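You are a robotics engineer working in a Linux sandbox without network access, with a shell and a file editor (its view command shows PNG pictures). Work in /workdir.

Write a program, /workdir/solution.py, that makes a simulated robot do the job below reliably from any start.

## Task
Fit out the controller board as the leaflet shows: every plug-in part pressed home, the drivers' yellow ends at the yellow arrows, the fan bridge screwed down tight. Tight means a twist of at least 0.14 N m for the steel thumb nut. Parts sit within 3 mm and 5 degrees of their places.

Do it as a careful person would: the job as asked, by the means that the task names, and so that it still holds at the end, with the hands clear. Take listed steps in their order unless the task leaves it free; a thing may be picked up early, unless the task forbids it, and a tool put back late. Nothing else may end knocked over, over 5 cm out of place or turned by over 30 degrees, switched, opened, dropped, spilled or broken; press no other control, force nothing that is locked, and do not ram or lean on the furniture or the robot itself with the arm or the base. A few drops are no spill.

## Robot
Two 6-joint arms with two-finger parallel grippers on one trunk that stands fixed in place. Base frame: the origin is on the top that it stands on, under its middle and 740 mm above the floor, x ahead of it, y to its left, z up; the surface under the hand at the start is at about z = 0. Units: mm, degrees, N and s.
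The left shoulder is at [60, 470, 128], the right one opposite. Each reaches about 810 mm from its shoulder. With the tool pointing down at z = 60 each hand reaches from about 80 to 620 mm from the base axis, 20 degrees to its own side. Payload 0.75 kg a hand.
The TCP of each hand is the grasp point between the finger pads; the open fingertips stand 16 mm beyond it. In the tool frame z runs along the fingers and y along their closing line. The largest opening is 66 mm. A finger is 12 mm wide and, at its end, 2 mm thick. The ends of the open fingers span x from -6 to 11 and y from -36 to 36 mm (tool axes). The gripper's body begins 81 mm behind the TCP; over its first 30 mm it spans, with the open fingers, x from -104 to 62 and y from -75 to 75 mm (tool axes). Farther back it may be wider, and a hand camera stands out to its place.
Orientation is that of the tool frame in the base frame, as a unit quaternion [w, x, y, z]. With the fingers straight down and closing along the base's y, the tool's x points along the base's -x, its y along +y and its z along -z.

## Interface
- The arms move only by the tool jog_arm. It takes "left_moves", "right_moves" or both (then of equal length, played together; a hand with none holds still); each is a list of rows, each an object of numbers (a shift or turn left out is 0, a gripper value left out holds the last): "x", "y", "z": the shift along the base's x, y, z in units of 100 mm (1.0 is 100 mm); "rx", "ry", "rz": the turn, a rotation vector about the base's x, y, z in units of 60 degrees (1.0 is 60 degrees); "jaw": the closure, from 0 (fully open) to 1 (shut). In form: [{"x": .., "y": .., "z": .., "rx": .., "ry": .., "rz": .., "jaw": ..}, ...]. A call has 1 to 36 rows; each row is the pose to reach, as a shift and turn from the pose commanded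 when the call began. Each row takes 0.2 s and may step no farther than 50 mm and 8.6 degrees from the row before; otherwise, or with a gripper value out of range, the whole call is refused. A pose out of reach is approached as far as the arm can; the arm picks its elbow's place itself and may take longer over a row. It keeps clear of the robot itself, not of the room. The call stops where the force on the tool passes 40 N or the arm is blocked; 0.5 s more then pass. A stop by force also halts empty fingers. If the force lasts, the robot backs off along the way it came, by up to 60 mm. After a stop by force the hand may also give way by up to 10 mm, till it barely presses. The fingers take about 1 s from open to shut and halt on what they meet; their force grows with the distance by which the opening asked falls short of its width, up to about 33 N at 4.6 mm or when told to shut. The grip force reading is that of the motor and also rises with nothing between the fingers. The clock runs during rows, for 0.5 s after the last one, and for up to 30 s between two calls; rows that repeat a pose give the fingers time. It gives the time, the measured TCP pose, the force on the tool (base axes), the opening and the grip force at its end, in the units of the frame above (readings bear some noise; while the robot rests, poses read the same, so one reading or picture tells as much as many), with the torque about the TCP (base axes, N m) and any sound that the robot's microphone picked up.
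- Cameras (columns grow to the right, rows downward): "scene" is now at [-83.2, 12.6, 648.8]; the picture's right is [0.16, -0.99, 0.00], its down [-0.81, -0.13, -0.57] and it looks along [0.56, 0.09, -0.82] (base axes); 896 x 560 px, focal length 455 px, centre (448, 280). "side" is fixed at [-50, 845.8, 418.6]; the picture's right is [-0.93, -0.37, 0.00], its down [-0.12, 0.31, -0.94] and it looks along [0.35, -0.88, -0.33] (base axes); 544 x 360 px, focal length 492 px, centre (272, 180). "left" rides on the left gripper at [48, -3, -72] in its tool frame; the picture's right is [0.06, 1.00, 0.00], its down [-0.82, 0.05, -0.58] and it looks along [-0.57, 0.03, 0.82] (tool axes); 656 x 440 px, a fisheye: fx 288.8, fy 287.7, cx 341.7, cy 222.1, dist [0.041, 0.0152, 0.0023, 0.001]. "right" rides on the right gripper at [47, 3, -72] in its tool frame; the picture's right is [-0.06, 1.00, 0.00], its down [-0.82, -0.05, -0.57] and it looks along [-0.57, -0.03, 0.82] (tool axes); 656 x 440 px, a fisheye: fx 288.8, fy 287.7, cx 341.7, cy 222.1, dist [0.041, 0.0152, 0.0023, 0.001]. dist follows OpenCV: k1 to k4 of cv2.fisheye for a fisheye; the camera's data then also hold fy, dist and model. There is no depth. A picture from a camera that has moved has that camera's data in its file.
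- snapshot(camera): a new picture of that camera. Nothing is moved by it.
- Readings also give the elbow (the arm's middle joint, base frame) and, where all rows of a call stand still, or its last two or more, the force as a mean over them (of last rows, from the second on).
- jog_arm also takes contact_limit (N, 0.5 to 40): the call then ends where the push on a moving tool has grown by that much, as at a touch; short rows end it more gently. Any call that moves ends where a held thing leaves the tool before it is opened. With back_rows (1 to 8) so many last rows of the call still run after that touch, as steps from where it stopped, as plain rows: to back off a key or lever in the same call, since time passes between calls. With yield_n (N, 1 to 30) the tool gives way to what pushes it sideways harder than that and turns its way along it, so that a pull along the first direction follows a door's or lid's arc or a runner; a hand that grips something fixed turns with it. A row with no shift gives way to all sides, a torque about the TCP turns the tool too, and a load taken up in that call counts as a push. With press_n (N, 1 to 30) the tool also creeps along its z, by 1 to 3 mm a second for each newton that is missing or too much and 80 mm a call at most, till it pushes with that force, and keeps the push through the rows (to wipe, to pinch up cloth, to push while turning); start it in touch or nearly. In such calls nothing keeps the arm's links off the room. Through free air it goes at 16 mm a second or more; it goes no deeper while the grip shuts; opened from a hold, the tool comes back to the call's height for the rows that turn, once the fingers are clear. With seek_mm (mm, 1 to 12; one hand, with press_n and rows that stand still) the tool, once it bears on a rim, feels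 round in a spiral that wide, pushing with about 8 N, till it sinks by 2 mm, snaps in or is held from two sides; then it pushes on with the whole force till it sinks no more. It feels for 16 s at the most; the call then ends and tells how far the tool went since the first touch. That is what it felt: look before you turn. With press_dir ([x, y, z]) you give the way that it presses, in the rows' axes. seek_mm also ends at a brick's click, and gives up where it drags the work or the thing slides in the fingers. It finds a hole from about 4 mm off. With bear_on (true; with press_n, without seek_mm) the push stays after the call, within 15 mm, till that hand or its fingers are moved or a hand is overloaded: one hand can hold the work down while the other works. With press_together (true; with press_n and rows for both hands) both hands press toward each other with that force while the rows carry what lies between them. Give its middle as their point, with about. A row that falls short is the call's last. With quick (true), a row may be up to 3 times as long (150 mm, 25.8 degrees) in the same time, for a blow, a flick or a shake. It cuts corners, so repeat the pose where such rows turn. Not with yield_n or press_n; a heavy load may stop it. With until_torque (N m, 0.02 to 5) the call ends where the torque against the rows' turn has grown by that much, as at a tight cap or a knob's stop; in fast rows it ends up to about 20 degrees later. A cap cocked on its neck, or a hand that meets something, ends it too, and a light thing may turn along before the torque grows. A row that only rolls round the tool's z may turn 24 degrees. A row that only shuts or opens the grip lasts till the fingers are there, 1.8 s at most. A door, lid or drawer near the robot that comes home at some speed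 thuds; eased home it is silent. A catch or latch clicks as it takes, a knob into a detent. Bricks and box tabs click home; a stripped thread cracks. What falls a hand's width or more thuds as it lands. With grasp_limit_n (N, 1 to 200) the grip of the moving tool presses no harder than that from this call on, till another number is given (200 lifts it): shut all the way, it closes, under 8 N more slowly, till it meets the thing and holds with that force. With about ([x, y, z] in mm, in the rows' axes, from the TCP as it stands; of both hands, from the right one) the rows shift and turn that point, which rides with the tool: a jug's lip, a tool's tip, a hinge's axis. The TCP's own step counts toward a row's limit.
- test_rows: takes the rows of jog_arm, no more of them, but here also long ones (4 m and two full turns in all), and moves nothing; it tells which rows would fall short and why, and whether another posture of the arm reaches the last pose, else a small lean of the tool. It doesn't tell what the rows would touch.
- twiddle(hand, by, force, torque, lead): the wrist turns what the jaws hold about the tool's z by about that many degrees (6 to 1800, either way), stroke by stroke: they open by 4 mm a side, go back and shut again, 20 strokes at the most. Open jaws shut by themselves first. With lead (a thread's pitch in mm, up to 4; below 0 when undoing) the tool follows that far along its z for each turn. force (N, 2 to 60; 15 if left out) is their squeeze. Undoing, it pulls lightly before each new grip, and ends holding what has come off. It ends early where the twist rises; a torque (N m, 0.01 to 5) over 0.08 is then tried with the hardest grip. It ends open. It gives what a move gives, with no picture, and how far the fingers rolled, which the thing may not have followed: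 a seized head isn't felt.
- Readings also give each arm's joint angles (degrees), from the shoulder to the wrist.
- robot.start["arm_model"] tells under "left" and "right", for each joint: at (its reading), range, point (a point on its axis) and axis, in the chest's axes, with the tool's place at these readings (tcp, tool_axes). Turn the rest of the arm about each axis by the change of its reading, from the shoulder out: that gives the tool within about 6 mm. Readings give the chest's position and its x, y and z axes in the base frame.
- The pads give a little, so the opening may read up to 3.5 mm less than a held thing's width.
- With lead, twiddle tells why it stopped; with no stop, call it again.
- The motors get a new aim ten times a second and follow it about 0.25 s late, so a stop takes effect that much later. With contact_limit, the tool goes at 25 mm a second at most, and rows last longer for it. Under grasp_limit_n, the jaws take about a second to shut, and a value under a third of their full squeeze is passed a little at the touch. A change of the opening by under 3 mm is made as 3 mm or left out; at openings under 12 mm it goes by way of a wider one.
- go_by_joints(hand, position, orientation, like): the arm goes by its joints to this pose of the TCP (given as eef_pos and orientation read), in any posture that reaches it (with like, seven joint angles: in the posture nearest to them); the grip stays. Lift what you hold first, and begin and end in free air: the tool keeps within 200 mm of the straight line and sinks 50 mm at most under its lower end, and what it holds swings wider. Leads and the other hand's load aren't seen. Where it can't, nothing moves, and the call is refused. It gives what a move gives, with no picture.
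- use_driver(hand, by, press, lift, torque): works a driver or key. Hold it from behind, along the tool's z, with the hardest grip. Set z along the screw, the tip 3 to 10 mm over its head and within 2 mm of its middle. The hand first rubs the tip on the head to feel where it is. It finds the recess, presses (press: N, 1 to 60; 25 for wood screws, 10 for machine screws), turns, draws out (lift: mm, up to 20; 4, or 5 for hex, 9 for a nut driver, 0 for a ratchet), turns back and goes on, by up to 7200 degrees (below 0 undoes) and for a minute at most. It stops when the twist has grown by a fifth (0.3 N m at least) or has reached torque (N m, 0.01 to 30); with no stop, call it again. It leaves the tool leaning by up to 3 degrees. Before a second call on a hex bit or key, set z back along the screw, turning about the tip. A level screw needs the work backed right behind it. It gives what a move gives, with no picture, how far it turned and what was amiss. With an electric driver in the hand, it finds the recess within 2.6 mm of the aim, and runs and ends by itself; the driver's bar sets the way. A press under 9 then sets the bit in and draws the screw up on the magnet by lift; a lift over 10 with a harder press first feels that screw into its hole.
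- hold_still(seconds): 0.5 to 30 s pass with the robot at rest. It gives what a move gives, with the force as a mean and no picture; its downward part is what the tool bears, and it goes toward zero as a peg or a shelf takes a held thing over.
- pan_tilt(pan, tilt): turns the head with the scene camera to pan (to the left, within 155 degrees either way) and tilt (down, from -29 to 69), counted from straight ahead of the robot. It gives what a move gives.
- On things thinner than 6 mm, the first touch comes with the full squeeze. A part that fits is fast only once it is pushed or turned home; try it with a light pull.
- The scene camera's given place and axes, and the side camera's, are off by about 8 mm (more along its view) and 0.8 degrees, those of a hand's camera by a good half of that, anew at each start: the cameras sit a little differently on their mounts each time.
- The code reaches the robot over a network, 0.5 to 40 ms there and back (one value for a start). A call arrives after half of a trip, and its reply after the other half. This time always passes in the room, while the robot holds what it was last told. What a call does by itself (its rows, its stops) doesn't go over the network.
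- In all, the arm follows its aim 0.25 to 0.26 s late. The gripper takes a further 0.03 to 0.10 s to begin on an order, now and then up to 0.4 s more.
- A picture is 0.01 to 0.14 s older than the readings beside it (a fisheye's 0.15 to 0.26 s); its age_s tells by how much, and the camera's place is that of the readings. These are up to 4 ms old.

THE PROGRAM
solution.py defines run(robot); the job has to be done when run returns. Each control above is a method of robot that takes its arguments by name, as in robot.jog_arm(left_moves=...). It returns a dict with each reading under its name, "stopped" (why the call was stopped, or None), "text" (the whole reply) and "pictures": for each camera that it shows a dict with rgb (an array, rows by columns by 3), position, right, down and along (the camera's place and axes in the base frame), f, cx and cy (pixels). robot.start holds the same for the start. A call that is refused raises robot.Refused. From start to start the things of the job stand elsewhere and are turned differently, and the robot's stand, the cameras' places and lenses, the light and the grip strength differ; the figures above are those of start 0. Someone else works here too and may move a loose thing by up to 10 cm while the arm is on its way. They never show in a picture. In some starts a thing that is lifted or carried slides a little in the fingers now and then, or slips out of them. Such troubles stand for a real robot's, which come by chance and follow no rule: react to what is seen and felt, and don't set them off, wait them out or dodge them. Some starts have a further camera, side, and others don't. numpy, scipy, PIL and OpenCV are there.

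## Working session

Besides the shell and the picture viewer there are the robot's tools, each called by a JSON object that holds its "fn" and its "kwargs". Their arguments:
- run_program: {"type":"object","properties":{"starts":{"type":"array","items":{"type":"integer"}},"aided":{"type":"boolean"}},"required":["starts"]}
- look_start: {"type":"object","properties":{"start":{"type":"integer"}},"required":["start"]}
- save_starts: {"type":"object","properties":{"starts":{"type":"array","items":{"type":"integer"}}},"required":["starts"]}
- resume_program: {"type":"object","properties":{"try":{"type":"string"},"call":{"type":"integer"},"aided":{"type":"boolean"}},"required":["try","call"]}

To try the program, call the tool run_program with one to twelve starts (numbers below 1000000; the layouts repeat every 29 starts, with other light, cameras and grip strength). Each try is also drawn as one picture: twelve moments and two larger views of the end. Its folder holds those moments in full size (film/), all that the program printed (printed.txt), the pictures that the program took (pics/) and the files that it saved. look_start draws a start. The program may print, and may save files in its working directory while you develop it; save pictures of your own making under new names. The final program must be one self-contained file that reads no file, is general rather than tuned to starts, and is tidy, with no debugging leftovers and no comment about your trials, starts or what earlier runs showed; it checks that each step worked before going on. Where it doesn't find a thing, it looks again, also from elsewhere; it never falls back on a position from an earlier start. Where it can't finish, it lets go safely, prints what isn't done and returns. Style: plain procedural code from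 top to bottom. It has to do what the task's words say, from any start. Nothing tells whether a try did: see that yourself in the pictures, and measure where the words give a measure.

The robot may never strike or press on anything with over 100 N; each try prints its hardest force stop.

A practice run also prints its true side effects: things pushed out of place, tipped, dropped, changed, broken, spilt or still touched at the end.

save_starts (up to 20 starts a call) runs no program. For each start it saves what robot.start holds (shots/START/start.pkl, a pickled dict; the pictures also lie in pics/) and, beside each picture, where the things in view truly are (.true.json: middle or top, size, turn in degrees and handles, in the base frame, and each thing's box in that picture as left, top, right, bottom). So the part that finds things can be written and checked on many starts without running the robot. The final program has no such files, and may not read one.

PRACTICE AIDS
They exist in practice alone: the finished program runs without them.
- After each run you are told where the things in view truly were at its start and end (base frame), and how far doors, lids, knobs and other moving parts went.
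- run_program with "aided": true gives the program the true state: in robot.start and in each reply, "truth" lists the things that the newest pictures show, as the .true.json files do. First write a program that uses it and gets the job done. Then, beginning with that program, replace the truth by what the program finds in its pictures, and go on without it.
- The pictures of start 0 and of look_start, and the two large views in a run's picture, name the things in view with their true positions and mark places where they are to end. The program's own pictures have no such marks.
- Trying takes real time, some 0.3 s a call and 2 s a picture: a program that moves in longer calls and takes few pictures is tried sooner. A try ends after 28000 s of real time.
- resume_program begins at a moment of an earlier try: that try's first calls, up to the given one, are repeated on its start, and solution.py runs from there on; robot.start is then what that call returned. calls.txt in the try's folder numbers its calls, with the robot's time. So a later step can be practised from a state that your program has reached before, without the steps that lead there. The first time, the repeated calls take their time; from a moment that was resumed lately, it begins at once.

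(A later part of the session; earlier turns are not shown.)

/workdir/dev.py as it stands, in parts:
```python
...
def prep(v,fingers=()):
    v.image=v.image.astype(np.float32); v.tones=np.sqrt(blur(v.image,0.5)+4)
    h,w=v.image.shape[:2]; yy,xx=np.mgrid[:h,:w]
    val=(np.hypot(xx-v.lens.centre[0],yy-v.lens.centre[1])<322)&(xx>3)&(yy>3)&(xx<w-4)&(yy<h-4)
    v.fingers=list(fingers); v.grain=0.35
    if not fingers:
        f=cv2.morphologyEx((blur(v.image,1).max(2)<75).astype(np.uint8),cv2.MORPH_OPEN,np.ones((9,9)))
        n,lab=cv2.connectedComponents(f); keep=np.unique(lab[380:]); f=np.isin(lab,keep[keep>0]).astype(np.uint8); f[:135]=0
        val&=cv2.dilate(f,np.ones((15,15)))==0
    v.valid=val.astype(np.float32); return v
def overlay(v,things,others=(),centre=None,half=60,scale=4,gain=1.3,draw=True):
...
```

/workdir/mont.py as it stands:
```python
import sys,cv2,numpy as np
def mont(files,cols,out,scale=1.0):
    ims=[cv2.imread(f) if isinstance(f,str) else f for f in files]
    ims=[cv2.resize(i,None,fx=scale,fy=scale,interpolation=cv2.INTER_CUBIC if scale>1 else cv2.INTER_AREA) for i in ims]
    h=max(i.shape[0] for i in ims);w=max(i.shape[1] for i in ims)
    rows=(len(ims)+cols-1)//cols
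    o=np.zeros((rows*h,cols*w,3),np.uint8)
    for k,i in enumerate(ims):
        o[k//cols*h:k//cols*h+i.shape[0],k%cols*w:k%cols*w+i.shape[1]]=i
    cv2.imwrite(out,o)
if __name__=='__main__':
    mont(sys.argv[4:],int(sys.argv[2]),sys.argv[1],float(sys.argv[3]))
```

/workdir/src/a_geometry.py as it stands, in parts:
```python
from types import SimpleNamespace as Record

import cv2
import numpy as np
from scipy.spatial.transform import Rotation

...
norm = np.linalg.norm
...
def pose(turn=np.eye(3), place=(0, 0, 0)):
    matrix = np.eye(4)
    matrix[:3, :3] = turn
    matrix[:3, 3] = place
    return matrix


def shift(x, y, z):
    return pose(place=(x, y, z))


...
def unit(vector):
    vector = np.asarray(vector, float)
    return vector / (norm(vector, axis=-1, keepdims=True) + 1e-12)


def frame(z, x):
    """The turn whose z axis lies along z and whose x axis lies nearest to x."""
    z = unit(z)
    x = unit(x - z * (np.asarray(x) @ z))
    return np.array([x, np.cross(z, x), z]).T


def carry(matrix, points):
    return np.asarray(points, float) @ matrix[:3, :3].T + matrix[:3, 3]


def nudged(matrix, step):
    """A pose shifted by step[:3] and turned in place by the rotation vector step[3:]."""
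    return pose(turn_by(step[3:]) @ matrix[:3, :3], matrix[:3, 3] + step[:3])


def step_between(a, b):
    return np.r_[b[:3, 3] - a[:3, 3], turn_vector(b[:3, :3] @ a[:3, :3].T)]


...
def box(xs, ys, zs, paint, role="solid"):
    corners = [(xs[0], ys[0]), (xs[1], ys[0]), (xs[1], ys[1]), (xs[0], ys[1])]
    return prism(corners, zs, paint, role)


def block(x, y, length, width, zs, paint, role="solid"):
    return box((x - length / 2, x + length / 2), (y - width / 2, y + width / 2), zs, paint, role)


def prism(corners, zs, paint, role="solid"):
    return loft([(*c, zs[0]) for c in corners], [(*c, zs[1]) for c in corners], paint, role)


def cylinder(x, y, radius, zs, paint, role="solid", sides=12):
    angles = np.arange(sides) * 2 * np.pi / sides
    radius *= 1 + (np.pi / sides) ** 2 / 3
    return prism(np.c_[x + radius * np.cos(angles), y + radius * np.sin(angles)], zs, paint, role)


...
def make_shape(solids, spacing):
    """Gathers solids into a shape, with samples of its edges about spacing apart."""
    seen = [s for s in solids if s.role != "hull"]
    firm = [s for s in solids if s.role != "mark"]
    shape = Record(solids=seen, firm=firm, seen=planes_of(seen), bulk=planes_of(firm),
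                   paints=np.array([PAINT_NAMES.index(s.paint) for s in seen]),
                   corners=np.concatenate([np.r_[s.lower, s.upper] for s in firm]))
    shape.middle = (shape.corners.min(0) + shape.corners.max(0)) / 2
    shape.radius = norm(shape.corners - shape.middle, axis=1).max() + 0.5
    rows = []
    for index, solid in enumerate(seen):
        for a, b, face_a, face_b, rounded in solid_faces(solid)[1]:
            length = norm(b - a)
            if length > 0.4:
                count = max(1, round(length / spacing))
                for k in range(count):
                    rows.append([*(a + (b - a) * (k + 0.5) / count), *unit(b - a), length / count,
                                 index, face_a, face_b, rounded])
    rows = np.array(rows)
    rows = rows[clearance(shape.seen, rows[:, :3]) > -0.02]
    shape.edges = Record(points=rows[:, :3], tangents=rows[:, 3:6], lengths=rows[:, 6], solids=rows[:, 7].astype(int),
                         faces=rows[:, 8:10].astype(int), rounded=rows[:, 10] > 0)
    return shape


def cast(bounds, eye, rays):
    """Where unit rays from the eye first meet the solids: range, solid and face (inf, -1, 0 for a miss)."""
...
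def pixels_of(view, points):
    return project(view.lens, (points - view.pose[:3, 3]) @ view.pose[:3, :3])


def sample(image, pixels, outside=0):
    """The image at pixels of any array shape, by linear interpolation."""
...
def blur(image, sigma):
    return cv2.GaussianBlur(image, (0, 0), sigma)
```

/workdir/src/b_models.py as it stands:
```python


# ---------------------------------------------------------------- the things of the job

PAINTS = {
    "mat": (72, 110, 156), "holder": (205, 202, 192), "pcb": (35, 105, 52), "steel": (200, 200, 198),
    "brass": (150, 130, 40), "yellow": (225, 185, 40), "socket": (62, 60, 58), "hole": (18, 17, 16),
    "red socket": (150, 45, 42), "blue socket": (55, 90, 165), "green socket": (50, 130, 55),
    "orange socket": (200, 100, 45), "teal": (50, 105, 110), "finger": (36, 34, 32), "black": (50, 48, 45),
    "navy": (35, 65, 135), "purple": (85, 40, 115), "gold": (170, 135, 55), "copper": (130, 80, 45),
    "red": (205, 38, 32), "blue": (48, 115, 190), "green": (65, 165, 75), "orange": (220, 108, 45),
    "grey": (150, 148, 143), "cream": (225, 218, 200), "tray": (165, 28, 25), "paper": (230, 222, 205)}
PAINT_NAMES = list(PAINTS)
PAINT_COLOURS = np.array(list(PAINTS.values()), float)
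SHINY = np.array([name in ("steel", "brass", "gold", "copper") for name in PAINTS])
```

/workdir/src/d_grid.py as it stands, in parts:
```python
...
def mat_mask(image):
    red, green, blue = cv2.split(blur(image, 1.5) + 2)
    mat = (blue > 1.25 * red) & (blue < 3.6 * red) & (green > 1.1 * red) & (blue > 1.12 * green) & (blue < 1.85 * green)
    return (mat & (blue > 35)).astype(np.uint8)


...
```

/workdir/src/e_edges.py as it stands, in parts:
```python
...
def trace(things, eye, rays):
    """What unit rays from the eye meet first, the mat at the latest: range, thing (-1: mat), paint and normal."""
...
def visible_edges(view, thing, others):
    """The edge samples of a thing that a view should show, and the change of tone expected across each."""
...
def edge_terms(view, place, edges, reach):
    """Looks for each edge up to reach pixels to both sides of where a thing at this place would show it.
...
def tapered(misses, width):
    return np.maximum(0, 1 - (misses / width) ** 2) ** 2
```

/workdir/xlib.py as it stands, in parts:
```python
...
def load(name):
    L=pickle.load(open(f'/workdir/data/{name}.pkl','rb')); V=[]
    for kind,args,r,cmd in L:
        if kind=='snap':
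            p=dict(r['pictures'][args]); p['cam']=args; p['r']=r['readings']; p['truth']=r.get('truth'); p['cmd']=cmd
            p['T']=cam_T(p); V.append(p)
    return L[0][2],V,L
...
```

View /workdir/v/a.png

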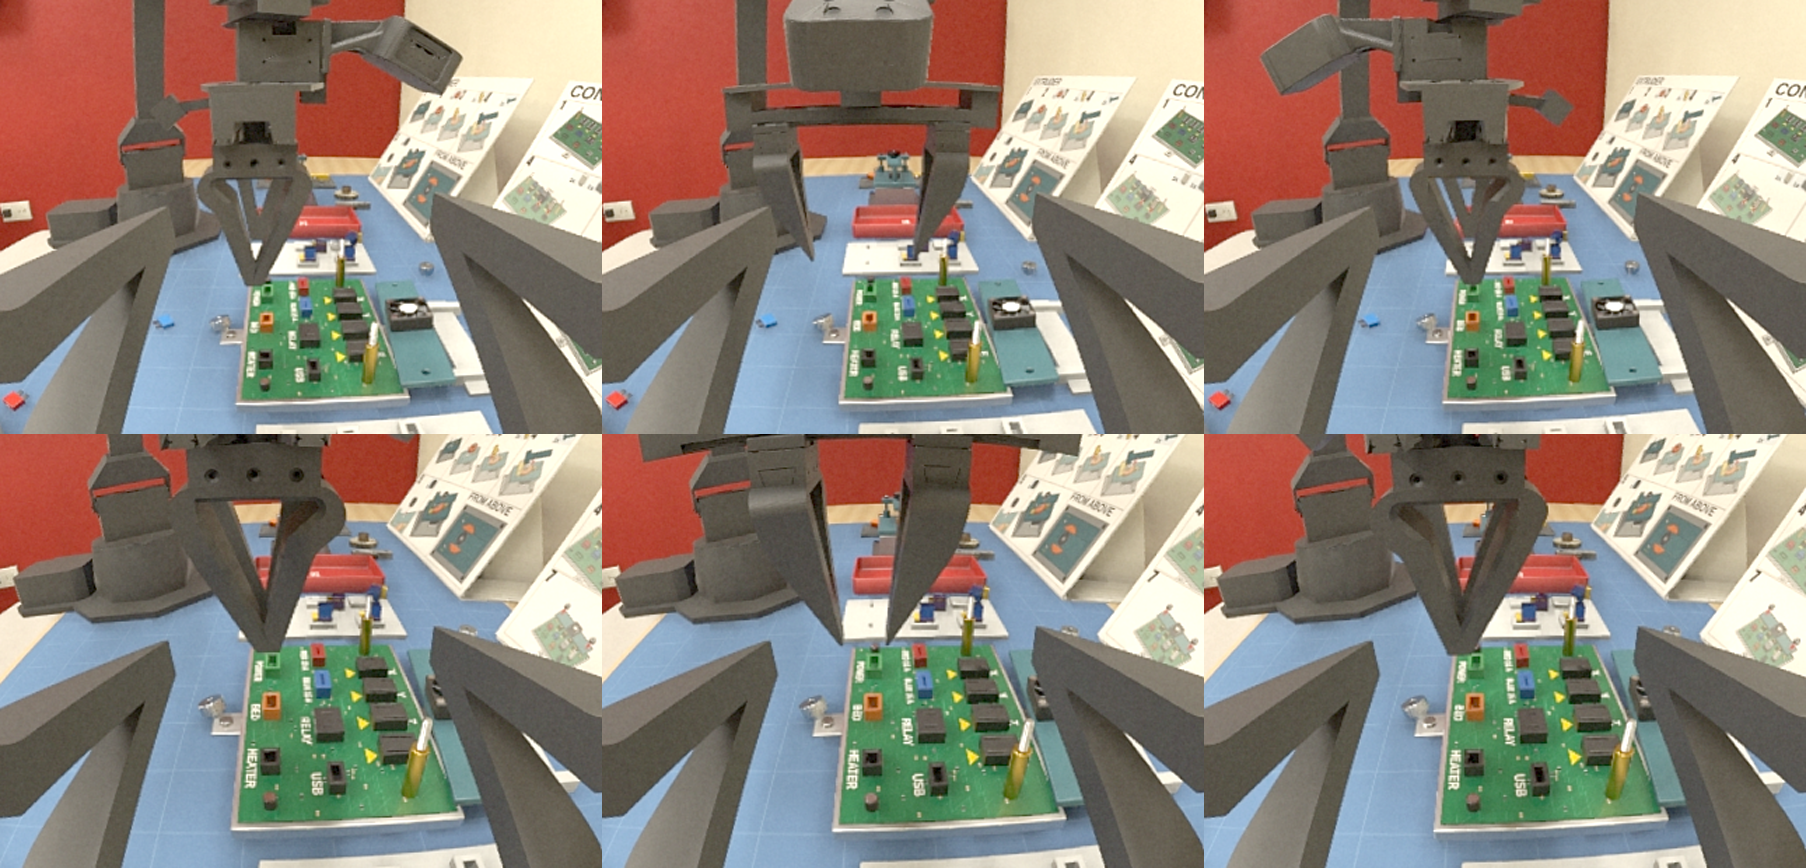

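View /workdir/v/b.png

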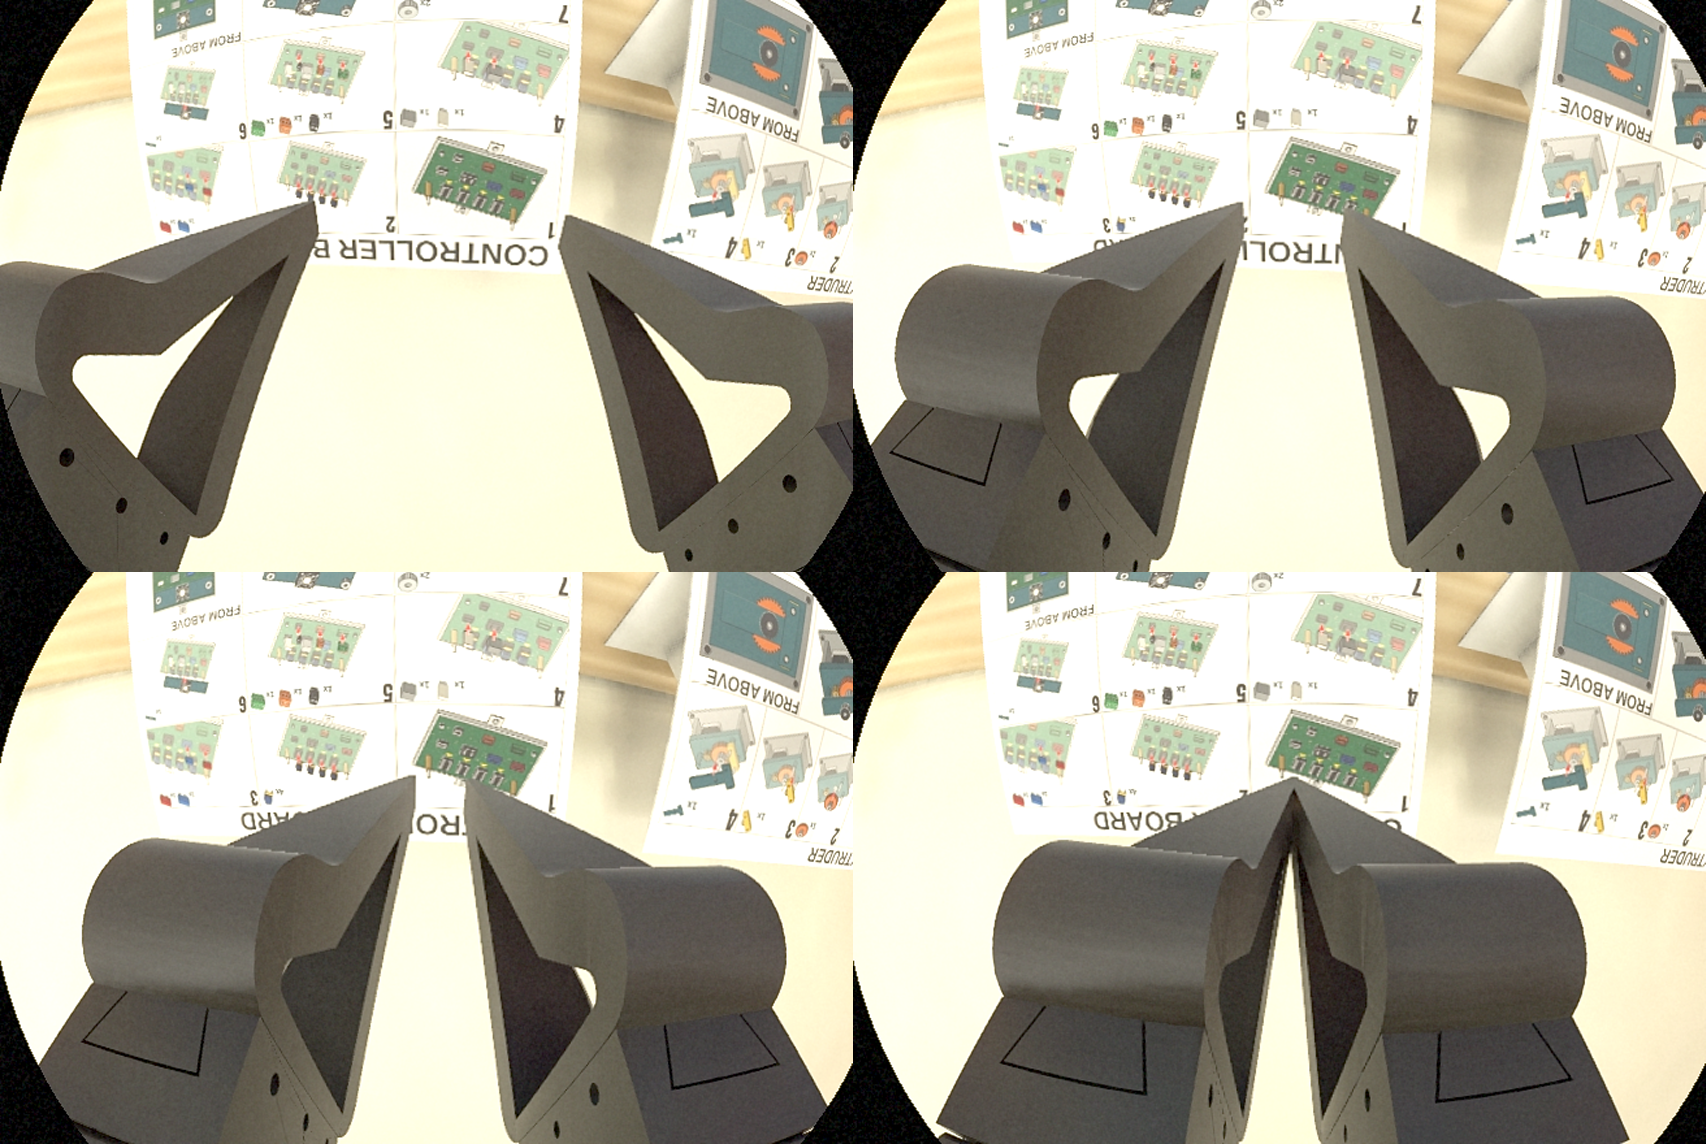

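```bash
cd /workdir; python - <<'E'
p='/workdir/src/b_models.py'; s=open(p).read()
s=s[:s.index('SHINY =')]+'''SHINY = np.array([name in ("steel", "brass", "gold", "copper") for name in PAINTS])

PCB_TOP, SOCKET_TOP, POST_TOP, STUD_TOP = 12.0, 22.0, 48.0, 67.0
DRIVER_SOCKETS = [(36, 48), (36, 16), (36, -16), (36, -48)]
POSTS = [(36, 80), (36, -80)]
SOCKETS = {"red fuse": (-6, 70), "blue fuse": (-6, 26), "relay": (-6, -22), "memory stick": (-6, -70),
           "green plug": (-44, 55), "orange plug": (-44, 0), "black plug": (-44, -55)}
PLUG_WIDTHS = {"green plug": 20, "orange plug": 15, "black plug": 10}


def socket_solids(x, y, length, width, heights, paint, slots):
    """A block with slots (offset in y, length, width) marked on its top."""
    top = heights[1]
    return [block(x, y, length, width, heights, paint)] + \\
        [block(x, y + offset, along, across, (top - 0.5, top + 0.03), "hole", "mark") for offset, along, across in slots]


def board_solids():
    heights = (PCB_TOP, SOCKET_TOP)
    solids = [block(0, 0, 130.5, 198.5, (0, 10.3), "steel"), block(0, 0, 123.7, 191.7, (10.3, PCB_TOP), "pcb"),
              block(0, 0, 175.2, 23.2, (0, 2.7), "steel")]
    solids += [cylinder(x, 0, 4.8, (2.7, 6), "steel") for x in (-77, 77)]
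    for x, y in DRIVER_SOCKETS:
        solids += socket_solids(x, y, 23.8, 18.8, heights, "socket", [(6.35, 20, 2.3), (-6.35, 20, 2.3)])
        solids.append(prism([(15.8, y - 7.5), (23.1, y), (15.8, y + 7.5)], (PCB_TOP - 0.5, PCB_TOP + 0.03), "yellow", "mark"))
    for colour in ("red", "blue"):
        solids += socket_solids(*SOCKETS[colour + " fuse"], 10.8, 23.8, heights, colour + " socket", [(0, 2.2, 16)])
    solids += socket_solids(*SOCKETS["relay"], 17.8, 25.8, heights, "socket", [(6.5, 7.8, 2.3), (-6.5, 7.8, 2.3)])
    solids += socket_solids(*SOCKETS["memory stick"], 9.8, 17.8, heights, "socket", [(0, 6, 13.6)])
    for name, paint in zip(PLUG_WIDTHS, ("green socket", "orange socket", "socket")):
        width = PLUG_WIDTHS[name]
        solids += socket_solids(*SOCKETS[name], 11.8, width + 4.1, heights, paint, [(0, 7.9, width + 0.7)])
    for x, y in POSTS:
        solids += [cylinder(x, y, 4.8, (PCB_TOP, POST_TOP), "brass"), cylinder(x, y, 2.3, (POST_TOP, STUD_TOP), "steel")]
    return solids + [cylinder(-44, y, 3.9, (PCB_TOP, 20.5), "black") for y in (85, -85)]


# A part's frame has its origin where it bears on its socket, and the board's axes once it is home.

def driver_solids():
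    solids = [box((-6, 10.2), (-7.6, 7.6), (2.5, 4.1), "purple"), box((-10.2, -6), (-7.6, 7.6), (2.5, 5.3), "yellow"),
              box((-4.5, 8.5), (-6, 6), (4.1, 17), "navy")]
    for y in (-6.35, 6.35):
        solids += [block(0, y, 20.3, 2.5, (0, 2.5), "black"), block(0, y, 18.6, 0.9, (-6, 0), "gold", "hull")]
        solids += [block(x, y, 0.8, 0.8, (-6, 0), "gold", "mark") for x in (np.arange(8) - 3.5) * 2.54]
    return solids


def fuse_solids(paint):
    return [block(0, 0, 5, 19, (0, 12), paint)] + [block(0, y, 0.8, 5.2, (-7, 0), "steel") for y in (-4.65, 4.65)]


def relay_solids():
    return [block(0, 0, 16, 23, (0, 25), "grey")] + [block(0, y, 6.3, 0.8, (-8, 0), "copper") for y in (-6.5, 6.5)]


def stick_solids():
    return [block(0, 0, 8, 17, (0.5, 33.5), "cream"), block(0, 0, 4.5, 12, (-9.5, 0.5), "steel")]


def plug_solids(paint, width):
    solids = [block(0, 0, 12, width, (0, 13), paint), block(0, 0, 6.5, width - 0.8, (-9, 0), paint)]
    for y in np.arange(2.5 - width / 2, width / 2, 5):
        solids += [box((-6.03, -5.5), (y - 1.4, y + 1.4), (3.5, 6.5), "hole", "mark"),
                   cylinder(0, y, 1.7, (12.5, 13.03), "steel", "mark", 8)]
    return solids


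def nut_solids():
    return [cylinder(0, 0, 10, (4, 13), "steel", sides=16), cylinder(0, 0, 6, (0, 4), "steel"),
            cylinder(0, 0, 2.8, (12.5, 13.03), "hole", "mark"), cylinder(0, 0, 2.8, (-0.03, 0.5), "hole", "mark")]


PART_SOLIDS = {"driver": driver_solids(), "red fuse": fuse_solids("red"), "blue fuse": fuse_solids("blue"),
               "relay": relay_solids(), "memory stick": stick_solids(), "nut": nut_solids(),
               **{name: plug_solids(name.split()[0], width) for name, width in PLUG_WIDTHS.items()}}
SHAPES = {kind: make_shape(solids, 2.0) for kind, solids in PART_SOLIDS.items()}
SHAPES["board"] = make_shape(board_solids(), 5.0)
'''
open(p,'w').write(s)
E
cat > src/f_search.py <<'E'


# ---------------------------------------------------------------- telling paints apart

LEVELS = 32


def paint_table():
    """For each paint, how likely each colour is under any shade and sheen; the last row is for unknown things."""
    random = np.random.default_rng(1)
    count, rows = 60000, []
    for colour, shiny in [*zip(PAINT_COLOURS, SHINY), (np.full(3, 190.0), True)]:
        light = (colour / 255) ** 2.2 * np.exp(random.normal(-0.25, 1.0 if shiny else 0.55, (count, 1)))
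        light *= np.exp(random.normal(0, 0.3 if shiny else 0.1, (count, 3)))
        if shiny:
            mirrored = PAINT_COLOURS[random.integers(len(PAINTS) if len(rows) == len(PAINTS) else 1, size=count)]
            light *= np.where(random.random((count, 1)) < 0.3, 2 * (mirrored / 255) ** 2.2, 1)
        light *= np.where(random.random((count, 1)) < 0.25, random.uniform(0.1, 0.7, (count, 1)), 1)
        light += np.where(random.random((count, 1)) < 0.12, random.exponential(0.1, (count, 1)), random.exponential(0.005, (count, 1)))
        colours = 255 * light ** (1 / 2.2) + random.normal(0, 2.5, (count, 3))
        counts = np.bincount(colour_cells(colours), minlength=LEVELS ** 3).reshape((LEVELS,) * 3)
        rows.append(gaussian_filter(counts / count, 0.6, mode="reflect").ravel() + 2e-7)
    return np.array(rows, np.float32)


def colour_cells(colours):
    levels = (np.sqrt(np.clip(colours, 0, 244) / 245) * LEVELS).astype(int)
    return (levels[..., 0] * LEVELS + levels[..., 1]) * LEVELS + levels[..., 2]


PAINT_TABLE = paint_table()


def background_odds(cells, paints):
    """How likely each pixel's colour is if it shows what is known to be there, allowing for small errors of place."""
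    odds = 0.15 * PAINT_TABLE[-1][cells]
    for paint in np.unique(paints):
        share = np.minimum(2 * blur((paints == paint).astype(np.float32), 1.5), 1)
        odds += 0.85 * share * PAINT_TABLE[paint][cells]
    return odds


def paint_evidence(cells, background, paint):
    return np.log(np.clip(PAINT_TABLE[paint][cells] / background, 0.08, 12))


# ---------------------------------------------------------------- finding how a part lies

PATCH, PATCH_CELL, SAMPLES, BEARINGS = 128, 0.55, 72, 8


def sphere_points(count):
    heights = 1 - (2 * np.arange(count) + 1) / count
    angles = np.arange(count) * np.pi * (3 - np.sqrt(5))
    return np.c_[np.sqrt(1 - heights ** 2)[:, None] * np.c_[np.cos(angles), np.sin(angles)], heights]


ASPECT_DIRECTIONS = sphere_points(260)


@functools.cache
def aspects(kind):
    """For each direction to look from: evenly spread points of the faces and of the edges that are seen."""
    shape, random, rows = SHAPES[kind], np.random.default_rng(2), []
    steps = np.linspace(-shape.radius, shape.radius, 44)
    flat = np.stack(np.meshgrid(steps, steps), -1).reshape(-1, 2)
    edges = shape.edges
    planes = shape.seen.planes[edges.solids[:, None], edges.faces]
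    for direction in ASPECT_DIRECTIONS:
        eye = shape.middle + 150 * direction
        rays = unit(shape.middle + flat @ frame(direction, X + 0.3 * Y)[:, :2].T - eye)
        ranges, solids, _ = cast(shape.seen, eye, rays)
        hit = np.nonzero(solids >= 0)[0]
        faces = hit[np.linspace(0, len(hit) - 1, SAMPLES).astype(int)]
        facing = (planes[..., :3] @ eye > planes[..., 3]).sum(1)
        clear = cast(shape.seen, eye, unit(edges.points - eye))[0] > norm(edges.points - eye, axis=1) - 0.5
        weights = edges.lengths * norm(np.cross(edges.tangents, direction), axis=1) * clear
        weights *= np.where(edges.rounded, facing == 1, facing > 0) * np.where(facing == 1, 1, 0.6) * shape.boldness
        chosen = np.searchsorted(np.cumsum(weights), (np.arange(SAMPLES) + random.random()) / SAMPLES * weights.sum())
        rows.append((eye + rays[faces] * ranges[faces, None], shape.paints[solids[faces]], len(hit) * (steps[1] - steps[0]) ** 2,
                     edges.points[chosen], edges.tangents[chosen], weights.sum()))
    faces, paints, areas, points, tangents, lengths = (np.array(column) for column in zip(*rows))
    return Record(points=(np.concatenate([faces, points], 1) - shape.middle).astype(np.float32), paints=paints,
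                  areas=areas, tangents=tangents.astype(np.float32), lengths=lengths)


def make_patch(view, centre, known):
    """A view redrawn as seen straight toward centre, with what known things lead one to expect in it."""
    eye = view.pose[:3, 3]
    depth = norm(centre - eye)
    axes = frame(centre - eye, view.pose[:3, 0])
    steps = (np.arange(PATCH) - (PATCH - 1) / 2) * PATCH_CELL
    rays = unit(np.stack([*np.meshgrid(steps, steps), np.full((PATCH, PATCH), depth)], -1)) @ axes.T
    pixels = pixels_of(view, eye + rays)
    colours = sample(view.smooth, pixels)
    hits = trace([*known, *view.fingers], eye, rays.reshape(-1, 3))
    paints = hits.paints.reshape(PATCH, PATCH)
    cells = colour_cells(colours)
    hidden = (paints == PAINT_NAMES.index("finger")) & (hits.ranges.reshape(PATCH, PATCH) < depth - 22)
    usable = cv2.erode(((sample(view.valid, pixels) > 0.99) & ~hidden).astype(np.uint8), np.ones((5, 5))).astype(np.float32)
    tones = blur(np.sqrt(colours + 4), 0.8)
    slopes = np.stack([cv2.Sobel(tones, cv2.CV_32F, *order, scale=1 / 8) for order in ((1, 0), (0, 1))], -1)
    angles = np.arange(BEARINGS) * np.pi / BEARINGS
    strengths = norm(slopes @ np.array([-np.sin(angles), np.cos(angles)], np.float32), axis=2)
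    strengths = np.maximum(strengths - 0.6 * np.roll(strengths, BEARINGS // 2, 2), 0)
    lines = strengths ** 2 / (strengths ** 2 + (0.8 * view.grain) ** 2)
    expected = cv2.dilate((cv2.morphologyEx(hits.paints.reshape(PATCH, PATCH).astype(np.uint8), cv2.MORPH_GRADIENT, np.ones((3, 3))) > 0).astype(np.uint8), np.ones((3, 3)))
    lines = (lines * (1 - 0.5 * expected[..., None]) - 0.25) * usable[..., None]
    return Record(view=view, eye=eye, axes=axes, depth=depth, rays=rays, cells=cells, usable=usable, lines=lines,
                  ranges=hits.ranges.reshape(PATCH, PATCH), background=background_odds(cells, paints), colours=colours)


def patch_maps(patch, kind, softness):
    """The evidence for each paint of a kind of part, and for edges of each bearing, blurred by softness."""
    paints = np.zeros((len(PAINTS), PATCH, PATCH), np.float32)
    for paint in np.unique(SHAPES[kind].paints):
        paints[paint] = blur(paint_evidence(patch.cells, patch.background, paint) * patch.usable, 0.5 * softness)
    spread = cv2.dilate(patch.lines, cv2.getStructuringElement(cv2.MORPH_ELLIPSE, (2 * int(softness) + 1,) * 2))
    return paints.ravel(), np.moveaxis(blur(spread, 0.6 * softness), 2, 0).ravel()


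def quick_scores(kind, patches, maps, turns, middles):
    table, total = aspects(kind), 0
    for patch, (paints, lines) in zip(patches, maps):
        aspect = (np.einsum("hij,hi->hj", turns, patch.eye - middles) @ ASPECT_DIRECTIONS.T).argmax(1)
        into = (turns.transpose(0, 2, 1) @ patch.axes).astype(np.float32)
        points = table.points[aspect] @ into + ((middles - patch.eye) @ patch.axes).astype(np.float32)[:, None]
        spots = points[..., :2] * (np.float32(patch.depth / PATCH_CELL) / points[..., 2:]) + np.float32(PATCH / 2)
        spots = np.clip(spots, 0, PATCH - 1).astype(np.int32)
        spots = spots[..., 1] * PATCH + spots[..., 0]
        seen = points[..., 2] < patch.ranges.ravel()[spots] + 4
        tangents = table.tangents[aspect] @ into[:, :, :2]
        bearings = np.rint(np.arctan2(tangents[..., 1], tangents[..., 0]) * (BEARINGS / np.pi)).astype(np.int32) % BEARINGS
        faces = paints[table.paints[aspect] * PATCH ** 2 + spots[:, :SAMPLES]] * seen[:, :SAMPLES]
        edges = lines[bearings * PATCH ** 2 + spots[:, SAMPLES:]] * seen[:, SAMPLES:]
        nearness = (patch.depth / points[:, 0, 2]) ** 2
        total = total + nearness * (faces.mean(1) * table.areas[aspect] + 4 * edges.mean(1) * table.lengths[aspect])
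    return total / len(patches)


def lowest_points(kind, turns, middles):
    shape = SHAPES[kind]
    return (turns[:, 2] @ (shape.corners - shape.middle).T).min(1) + middles[:, 2]


def likely_poses(kind, patches, centre):
    """The few poses of a part near centre that agree best with the patches, by a search over all its turns."""
    random = np.random.default_rng(3)
    flats = np.array([frame(up, np.roll(up, 1)).T for up in (X, -X, Y, -Y, Z, -Z)])
    yaws = Rotation.from_rotvec(np.outer(np.arange(24) * np.pi / 12, Z)).as_matrix()
    turns = np.r_[(yaws[:, None] @ flats).reshape(-1, 3, 3), Rotation.random(500, random).as_matrix()]
    middles = np.tile(centre, (len(turns), 1))
    for keep, brood, shake, twist, softness in ((644, 4, 3.0, 0.05, 3), (200, 8, 2.2, 0.14, 3), (100, 12, 1.3, 0.12, 2),
                                                (50, 20, 0.9, 0.09, 2), (25, 30, 0.5, 0.06, 1), (14, 40, 0.3, 0.035, 1)):
        maps = [patch_maps(patch, kind, softness) for patch in patches]
        steps = random.normal(size=(keep, brood, 6)) * np.repeat([shake, twist], 3)
        steps[:, 0] = 0
        turns = Rotation.from_rotvec(steps[..., 3:].reshape(-1, 3)).as_matrix() @ np.repeat(turns[:keep], brood, 0)
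        middles = (middles[:keep, None] + steps[..., :3]).reshape(-1, 3)
        middles[:, 2] -= np.minimum(lowest_points(kind, turns, middles), 0)
        scores = quick_scores(kind, patches, maps, turns, middles).reshape(keep, brood)
        best = np.arange(keep) * brood + scores.argmax(1)
        best = best[np.argsort(-scores.max(1))]
        turns, middles = turns[best], middles[best]
        repeats = np.tril(likeness(kind, turns, turns) > np.cos(1.5 * twist + 0.1), -1).any(1)
        order = np.argsort(repeats, kind="stable")
        turns, middles = turns[order], middles[order]
    return [pose(turn, middle - turn @ SHAPES[kind].middle) for turn, middle in zip(turns[:6], middles)]


def likeness(kind, first, second):
    """The cosine of the angle between turns, where turns that a part's symmetry makes alike count as the same."""
    axes = np.einsum("aik,bik->abk", first, second)
    if kind == "nut":
        return axes[..., 2]
    sideways = axes[..., 0] + axes[..., 1]
    return (axes[..., 2] + (sideways if kind == "driver" or kind in PLUG_WIDTHS else np.abs(sideways)) - 1) / 2


def refine(thing, views, known, reaches=(3, 2, 1.5, 1.2), looseness=(3, 0.15)):
    """Moves a thing till its edges meet those in the views. Returns the share of its edges that were met."""
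    first, prior = thing.pose, np.repeat(looseness, 3) ** -2.0
    for number, reach in enumerate(reaches):
        if number % 2 == 0:
            seen = [visible_edges(view, thing, known) for view in views]
        matrix, pull = np.diag(prior), prior * step_between(thing.pose, first)
        met = total = 0
        for view, edges in zip(views, seen):
            if len(edges.index):
                misses, weights, moves = edge_terms(view, thing.pose, edges, reach)
                weights = weights * thing.shape.boldness[edges.index]
                met += np.sum(weights * tapered(misses, 1.5))
                total += np.sum(np.minimum(edges.spans, 6) / 6 * thing.shape.boldness[edges.index])
                weighted = moves.T * weights * tapered(misses, 1.2 * reach) / 0.5 ** 2
                matrix, pull = matrix + weighted @ moves, pull + weighted @ misses
        thing.pose = nudged(thing.pose, np.linalg.solve(matrix, pull))
    thing.certainty = matrix
    return met / max(total, 1)


def exact_score(thing, patches):
    """The evidence of the colours for a thing, in mm2 a view, from drawing it into the patches."""
    total = 0
    for patch in patches:
        hits = trace([thing], patch.eye, patch.rays.reshape(-1, 3))
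        own = (hits.things == 0) & (hits.ranges < patch.ranges.ravel() + 1)
        evidence = paint_evidence(patch.cells.ravel()[own], patch.background.ravel()[own], hits.paints[own])
        total += evidence @ patch.usable.ravel()[own] * PATCH_CELL ** 2
    return total / len(patches)


def fit_part(kind, centre, views, known):
    """The part of this kind near centre as the views show it, with a score for how well it agrees."""
    patches = [make_patch(view, centre, known) for view in views]
    found = []
    for place in likely_poses(kind, patches, centre):
        thing = Record(kind=kind, shape=SHAPES[kind], pose=place)
        thing.met = refine(thing, views, known)
        thing.colour = exact_score(thing, patches)
        thing.score = thing.colour + 500 * (thing.met - 0.3)
        found.append(thing)
    return sorted(found, key=lambda thing: -thing.score)
E
python - <<'E'
p='/workdir/src/a_geometry.py'; s=open(p).read()
s=s.replace("from types import SimpleNamespace as Record\n","import functools\nfrom types import SimpleNamespace as Record\n").replace("from scipy.spatial.transform","from scipy.ndimage import gaussian_filter\nfrom scipy.spatial.transform")
s=s.replace("""rounded=rows[:, 10] > 0)
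""","""rounded=rows[:, 10] > 0)
    shape.boldness = np.where(shape.paints == PAINT_NAMES.index("gold"), 0.2, 1.0)[shape.edges.solids]
""")
open(p,'w').write(s)
p='/workdir/dev.py'; s=open(p).read()
s=s.replace("v.image=v.image.astype(np.float32); v.tones","v.image=v.image.astype(np.float32); m=mat_mask(v.image)>0; v.image=v.image*(PAINT_COLOURS[0]/np.median(v.image[m],0)).astype(np.float32); v.smooth=blur(v.image,0.6); v.tones")
s+='''
KIND={'stepper driver':'driver','grey relay':'relay','steel thumb nut':'nut','green terminal plug':'green plug','orange terminal plug':'orange plug','black terminal plug':'black plug','red fuse':'red fuse','blue fuse':'blue fuse','memory stick':'memory stick'}
'''
open(p,'w').write(s)
E
cat > t7.py <<'E'
from dev import *
D=pickle.load(open('data/loc.pkl','rb')); 
base={'close1':(-5,2,0),'close5':(-1.4,.5,0),'close12':(-4.9,1,0)}
rows=[];out=[]
board=Record(shape=SHAPES['board'],pose=shift(284.76,169.76,0))
for name in ('close1','close5','close12'):
    s,V=D[name]; grp={}
    for v in V: grp.setdefault(str(v.aim),[]).append(prep(v))
    for k,G in grp.items():
        t=[t for v in G for t in v.truth if t['centre']==G[0].aim][:1]
        if not t: continue
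        t=t[0]; kind=KIND[t['name']]; c=np.array(t['centre'])+base[name]
        if name=='close1' and kind=='orange plug': continue
        t0=time.time(); F=fit_part(kind,c,G[::2][:3],[board]); f=F[0]
        m=carry(f.pose,f.shape.middle)
        print(name,kind,t['tilt'],'t %.1f'%(time.time()-t0),'d',m-t['centre'],'tilt %.0f'%np.degrees(np.arccos(f.pose[2,2])),' '.join('(%.0f %.2f %.0f)'%(g.colour,g.met,np.degrees(np.arccos(min(1,likeness(kind,g.pose[None,:3,:3],f.pose[None,:3,:3])[0,0])))) for g in F))
        r=[overlay(v,[f],centre=m,half=55,scale=2.6,gain=1.1) for v in G[::2][:3]]
        rows+=r+[r[0]*0]*(3-len(r)); out.append(Record(kind=kind,pose=f.pose,name=name,aim=k))
mont(rows,6,'v/a.png'); pickle.dump(out,open('data/partposes.pkl','wb'))
E
python t7.py | cut -c1-260
```

```text
Traceback (most recent call last):
  File "/workdir/t7.py", line 14, in <module>
    t0=time.time(); F=fit_part(kind,c,G[::2][:3],[board]); f=F[0]
                      ~~~~~~~~^^^^^^^^^^^^^^^^^^^^^^^^^^^
  File "/workdir/src/f_search.py", line 219, in fit_part
    thing.colour = exact_score(thing, patches)
                   ~~~~~~~~~~~^^^^^^^^^^^^^^^^
  File "/workdir/src/f_search.py", line 207, in exact_score
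    evidence = paint_evidence(patch.cells.ravel()[own], patch.background.ravel()[own], hits.paints[own])
  File "/workdir/src/f_search.py", line 44, in paint_evidence
    return np.log(np.clip(PAINT_TABLE[paint][cells] / background, 0.08, 12))
                          ~~~~~~~~~~~~~~~~~~^^^^^^^
IndexError: index 7467 is out of bounds for axis 0 with size 1332
```

View /workdir/v/a.png

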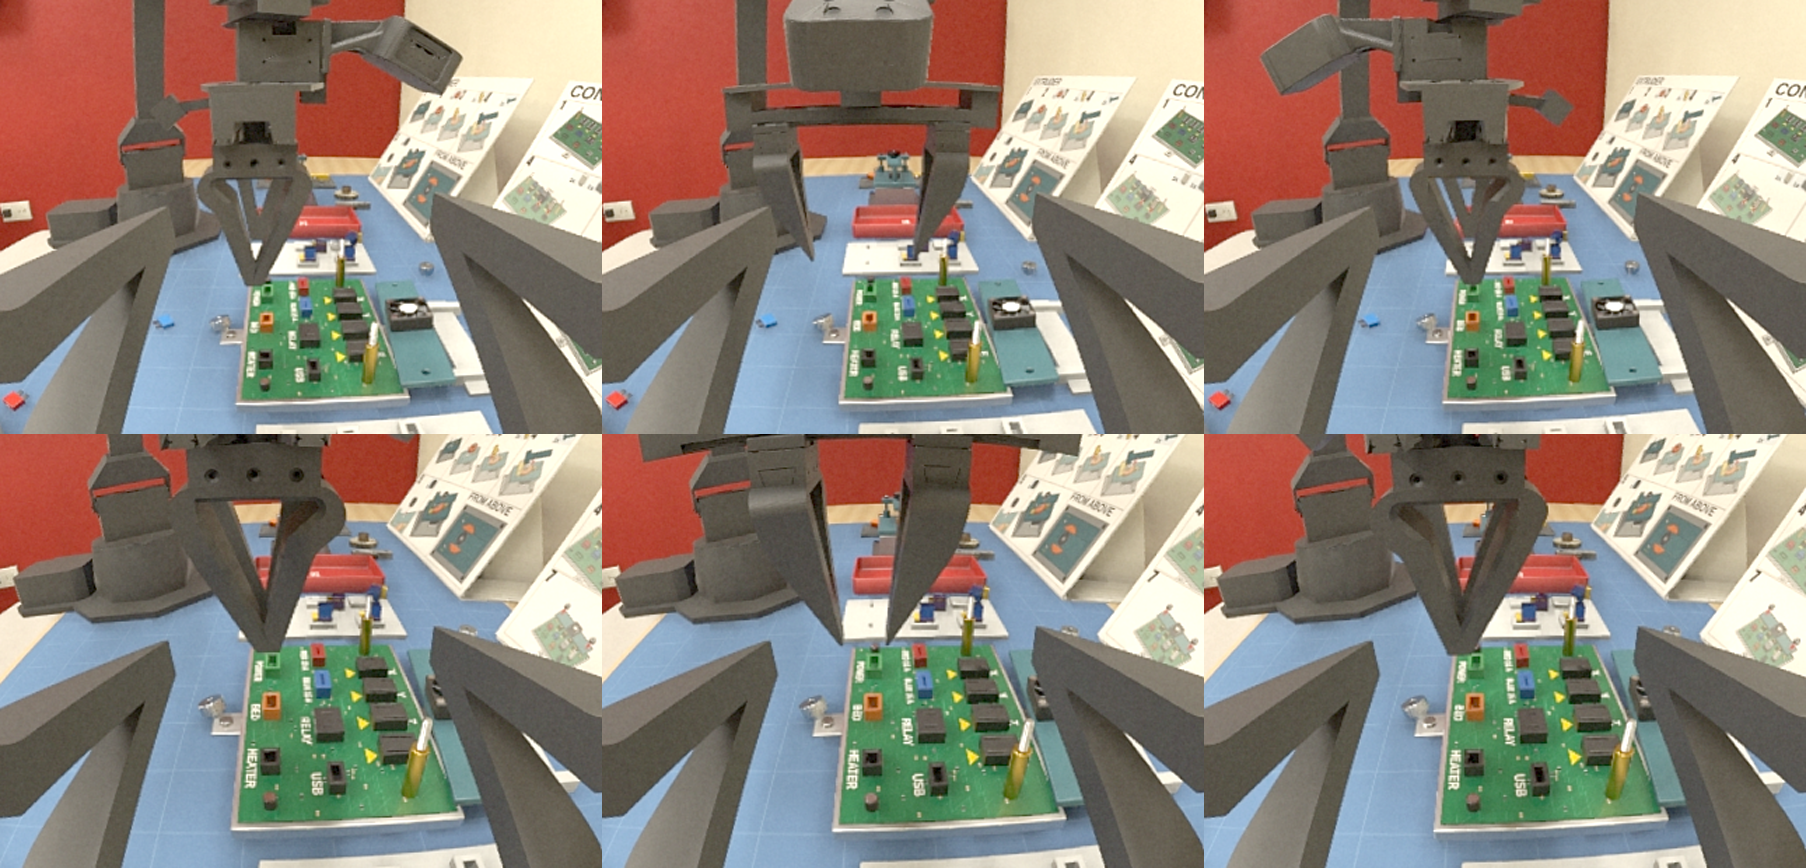

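```bash
cd /workdir; sed -i 's/PAINT_TABLE\[paint\]\[cells\] \/ background/PAINT_TABLE[paint, cells] \/ background/' src/f_search.py; python t7.py | cut -c1-260
```

```text
close1 driver 180 t 0.9 d [-0.26 -0.13 -0.37] tilt 178 (633 0.62 0) (414 0.28 19) (336 0.22 22) (311 0.26 23) (294 0.26 26) (167 0.23 27)
close1 blue fuse 90 t 0.5 d [-0.14  0.06 -0.44] tilt 90 (560 0.73 0) (557 0.48 4) (473 0.42 18) (377 0.46 179) (426 0.26 19) (430 0.18 15)
close1 driver 96 t 0.4 d [-1.12  0.34  0.08] tilt 92 (515 0.46 0) (532 0.36 10) (462 0.36 21) (371 0.37 178) (358 0.28 33) (312 0.26 30)
close1 nut 0 t 0.6 d [-0.53  0.55  0.08] tilt 5 (440 0.49 0) (521 0.13 50) (455 0.14 157) (397 0.25 179) (406 0.18 114) (400 0.16 163)
close1 relay 90 t 0.4 d [0.3  0.22 0.5 ] tilt 88 (1479 0.41 0) (1304 0.26 90) (1224 0.17 177) (1229 0.15 85) (1146 0.09 79) (910 0.08 114)
close5 green plug 90 t 0.6 d [ 0.34 -0.54  0.03] tilt 90 (984 0.61 0) (954 0.35 171) (981 0.26 173) (881 0.20 170) (820 0.23 20) (816 0.22 173)
close5 nut 0 t 0.3 d [-0.67 -0.24 -0.32] tilt 3 (202 0.60 0) (201 0.51 3) (132 0.25 155) (150 0.20 138) (135 0.21 140) (125 0.22 158)
close5 driver 0 t 0.4 d [-0.45  0.12 -0.28] tilt 4 (187 0.42 0) (161 0.25 26) (147 0.22 26) (119 0.25 25) (121 0.24 27) (126 0.21 29)
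close5 driver 96 t 0.4 d [ 0.65  0.27 -0.39] tilt 95 (670 0.52 0) (607 0.49 8) (481 0.32 17) (395 0.34 162) (356 0.28 105) (331 0.28 84)
close5 relay 0 t 0.2 d [-11.12   1.52   2.38] tilt 86 (1712 0.10 0) (1685 0.12 61) (1655 0.11 89) (1613 0.10 87) (1544 0.21 114) (1537 0.09 106)
close12 red fuse 90 t 0.5 d [-0.17 -0.16 -0.61] tilt 91 (620 0.76 0) (393 0.48 180) (409 0.23 22) (363 0.21 24) (335 0.24 36) (314 0.20 161)
close12 nut 90 t 0.3 d [-0.1   0.44  0.94] tilt 90 (244 0.44 0) (203 0.23 32) (197 0.22 160) (166 0.23 110) (140 0.25 86) (144 0.24 103)
close12 orange plug 90 t 0.5 d [-0.59  0.23  0.11] tilt 90 (855 0.64 0) (851 0.58 2) (847 0.48 177) (675 0.25 25) (648 0.25 158) (602 0.22 152)
close12 black plug 90 t 0.3 d [ 0.04  0.16 -0.91] tilt 86 (548 0.71 0) (514 0.50 149) (519 0.31 58) (492 0.32 138) (464 0.20 49) (446 0.20 67)
```

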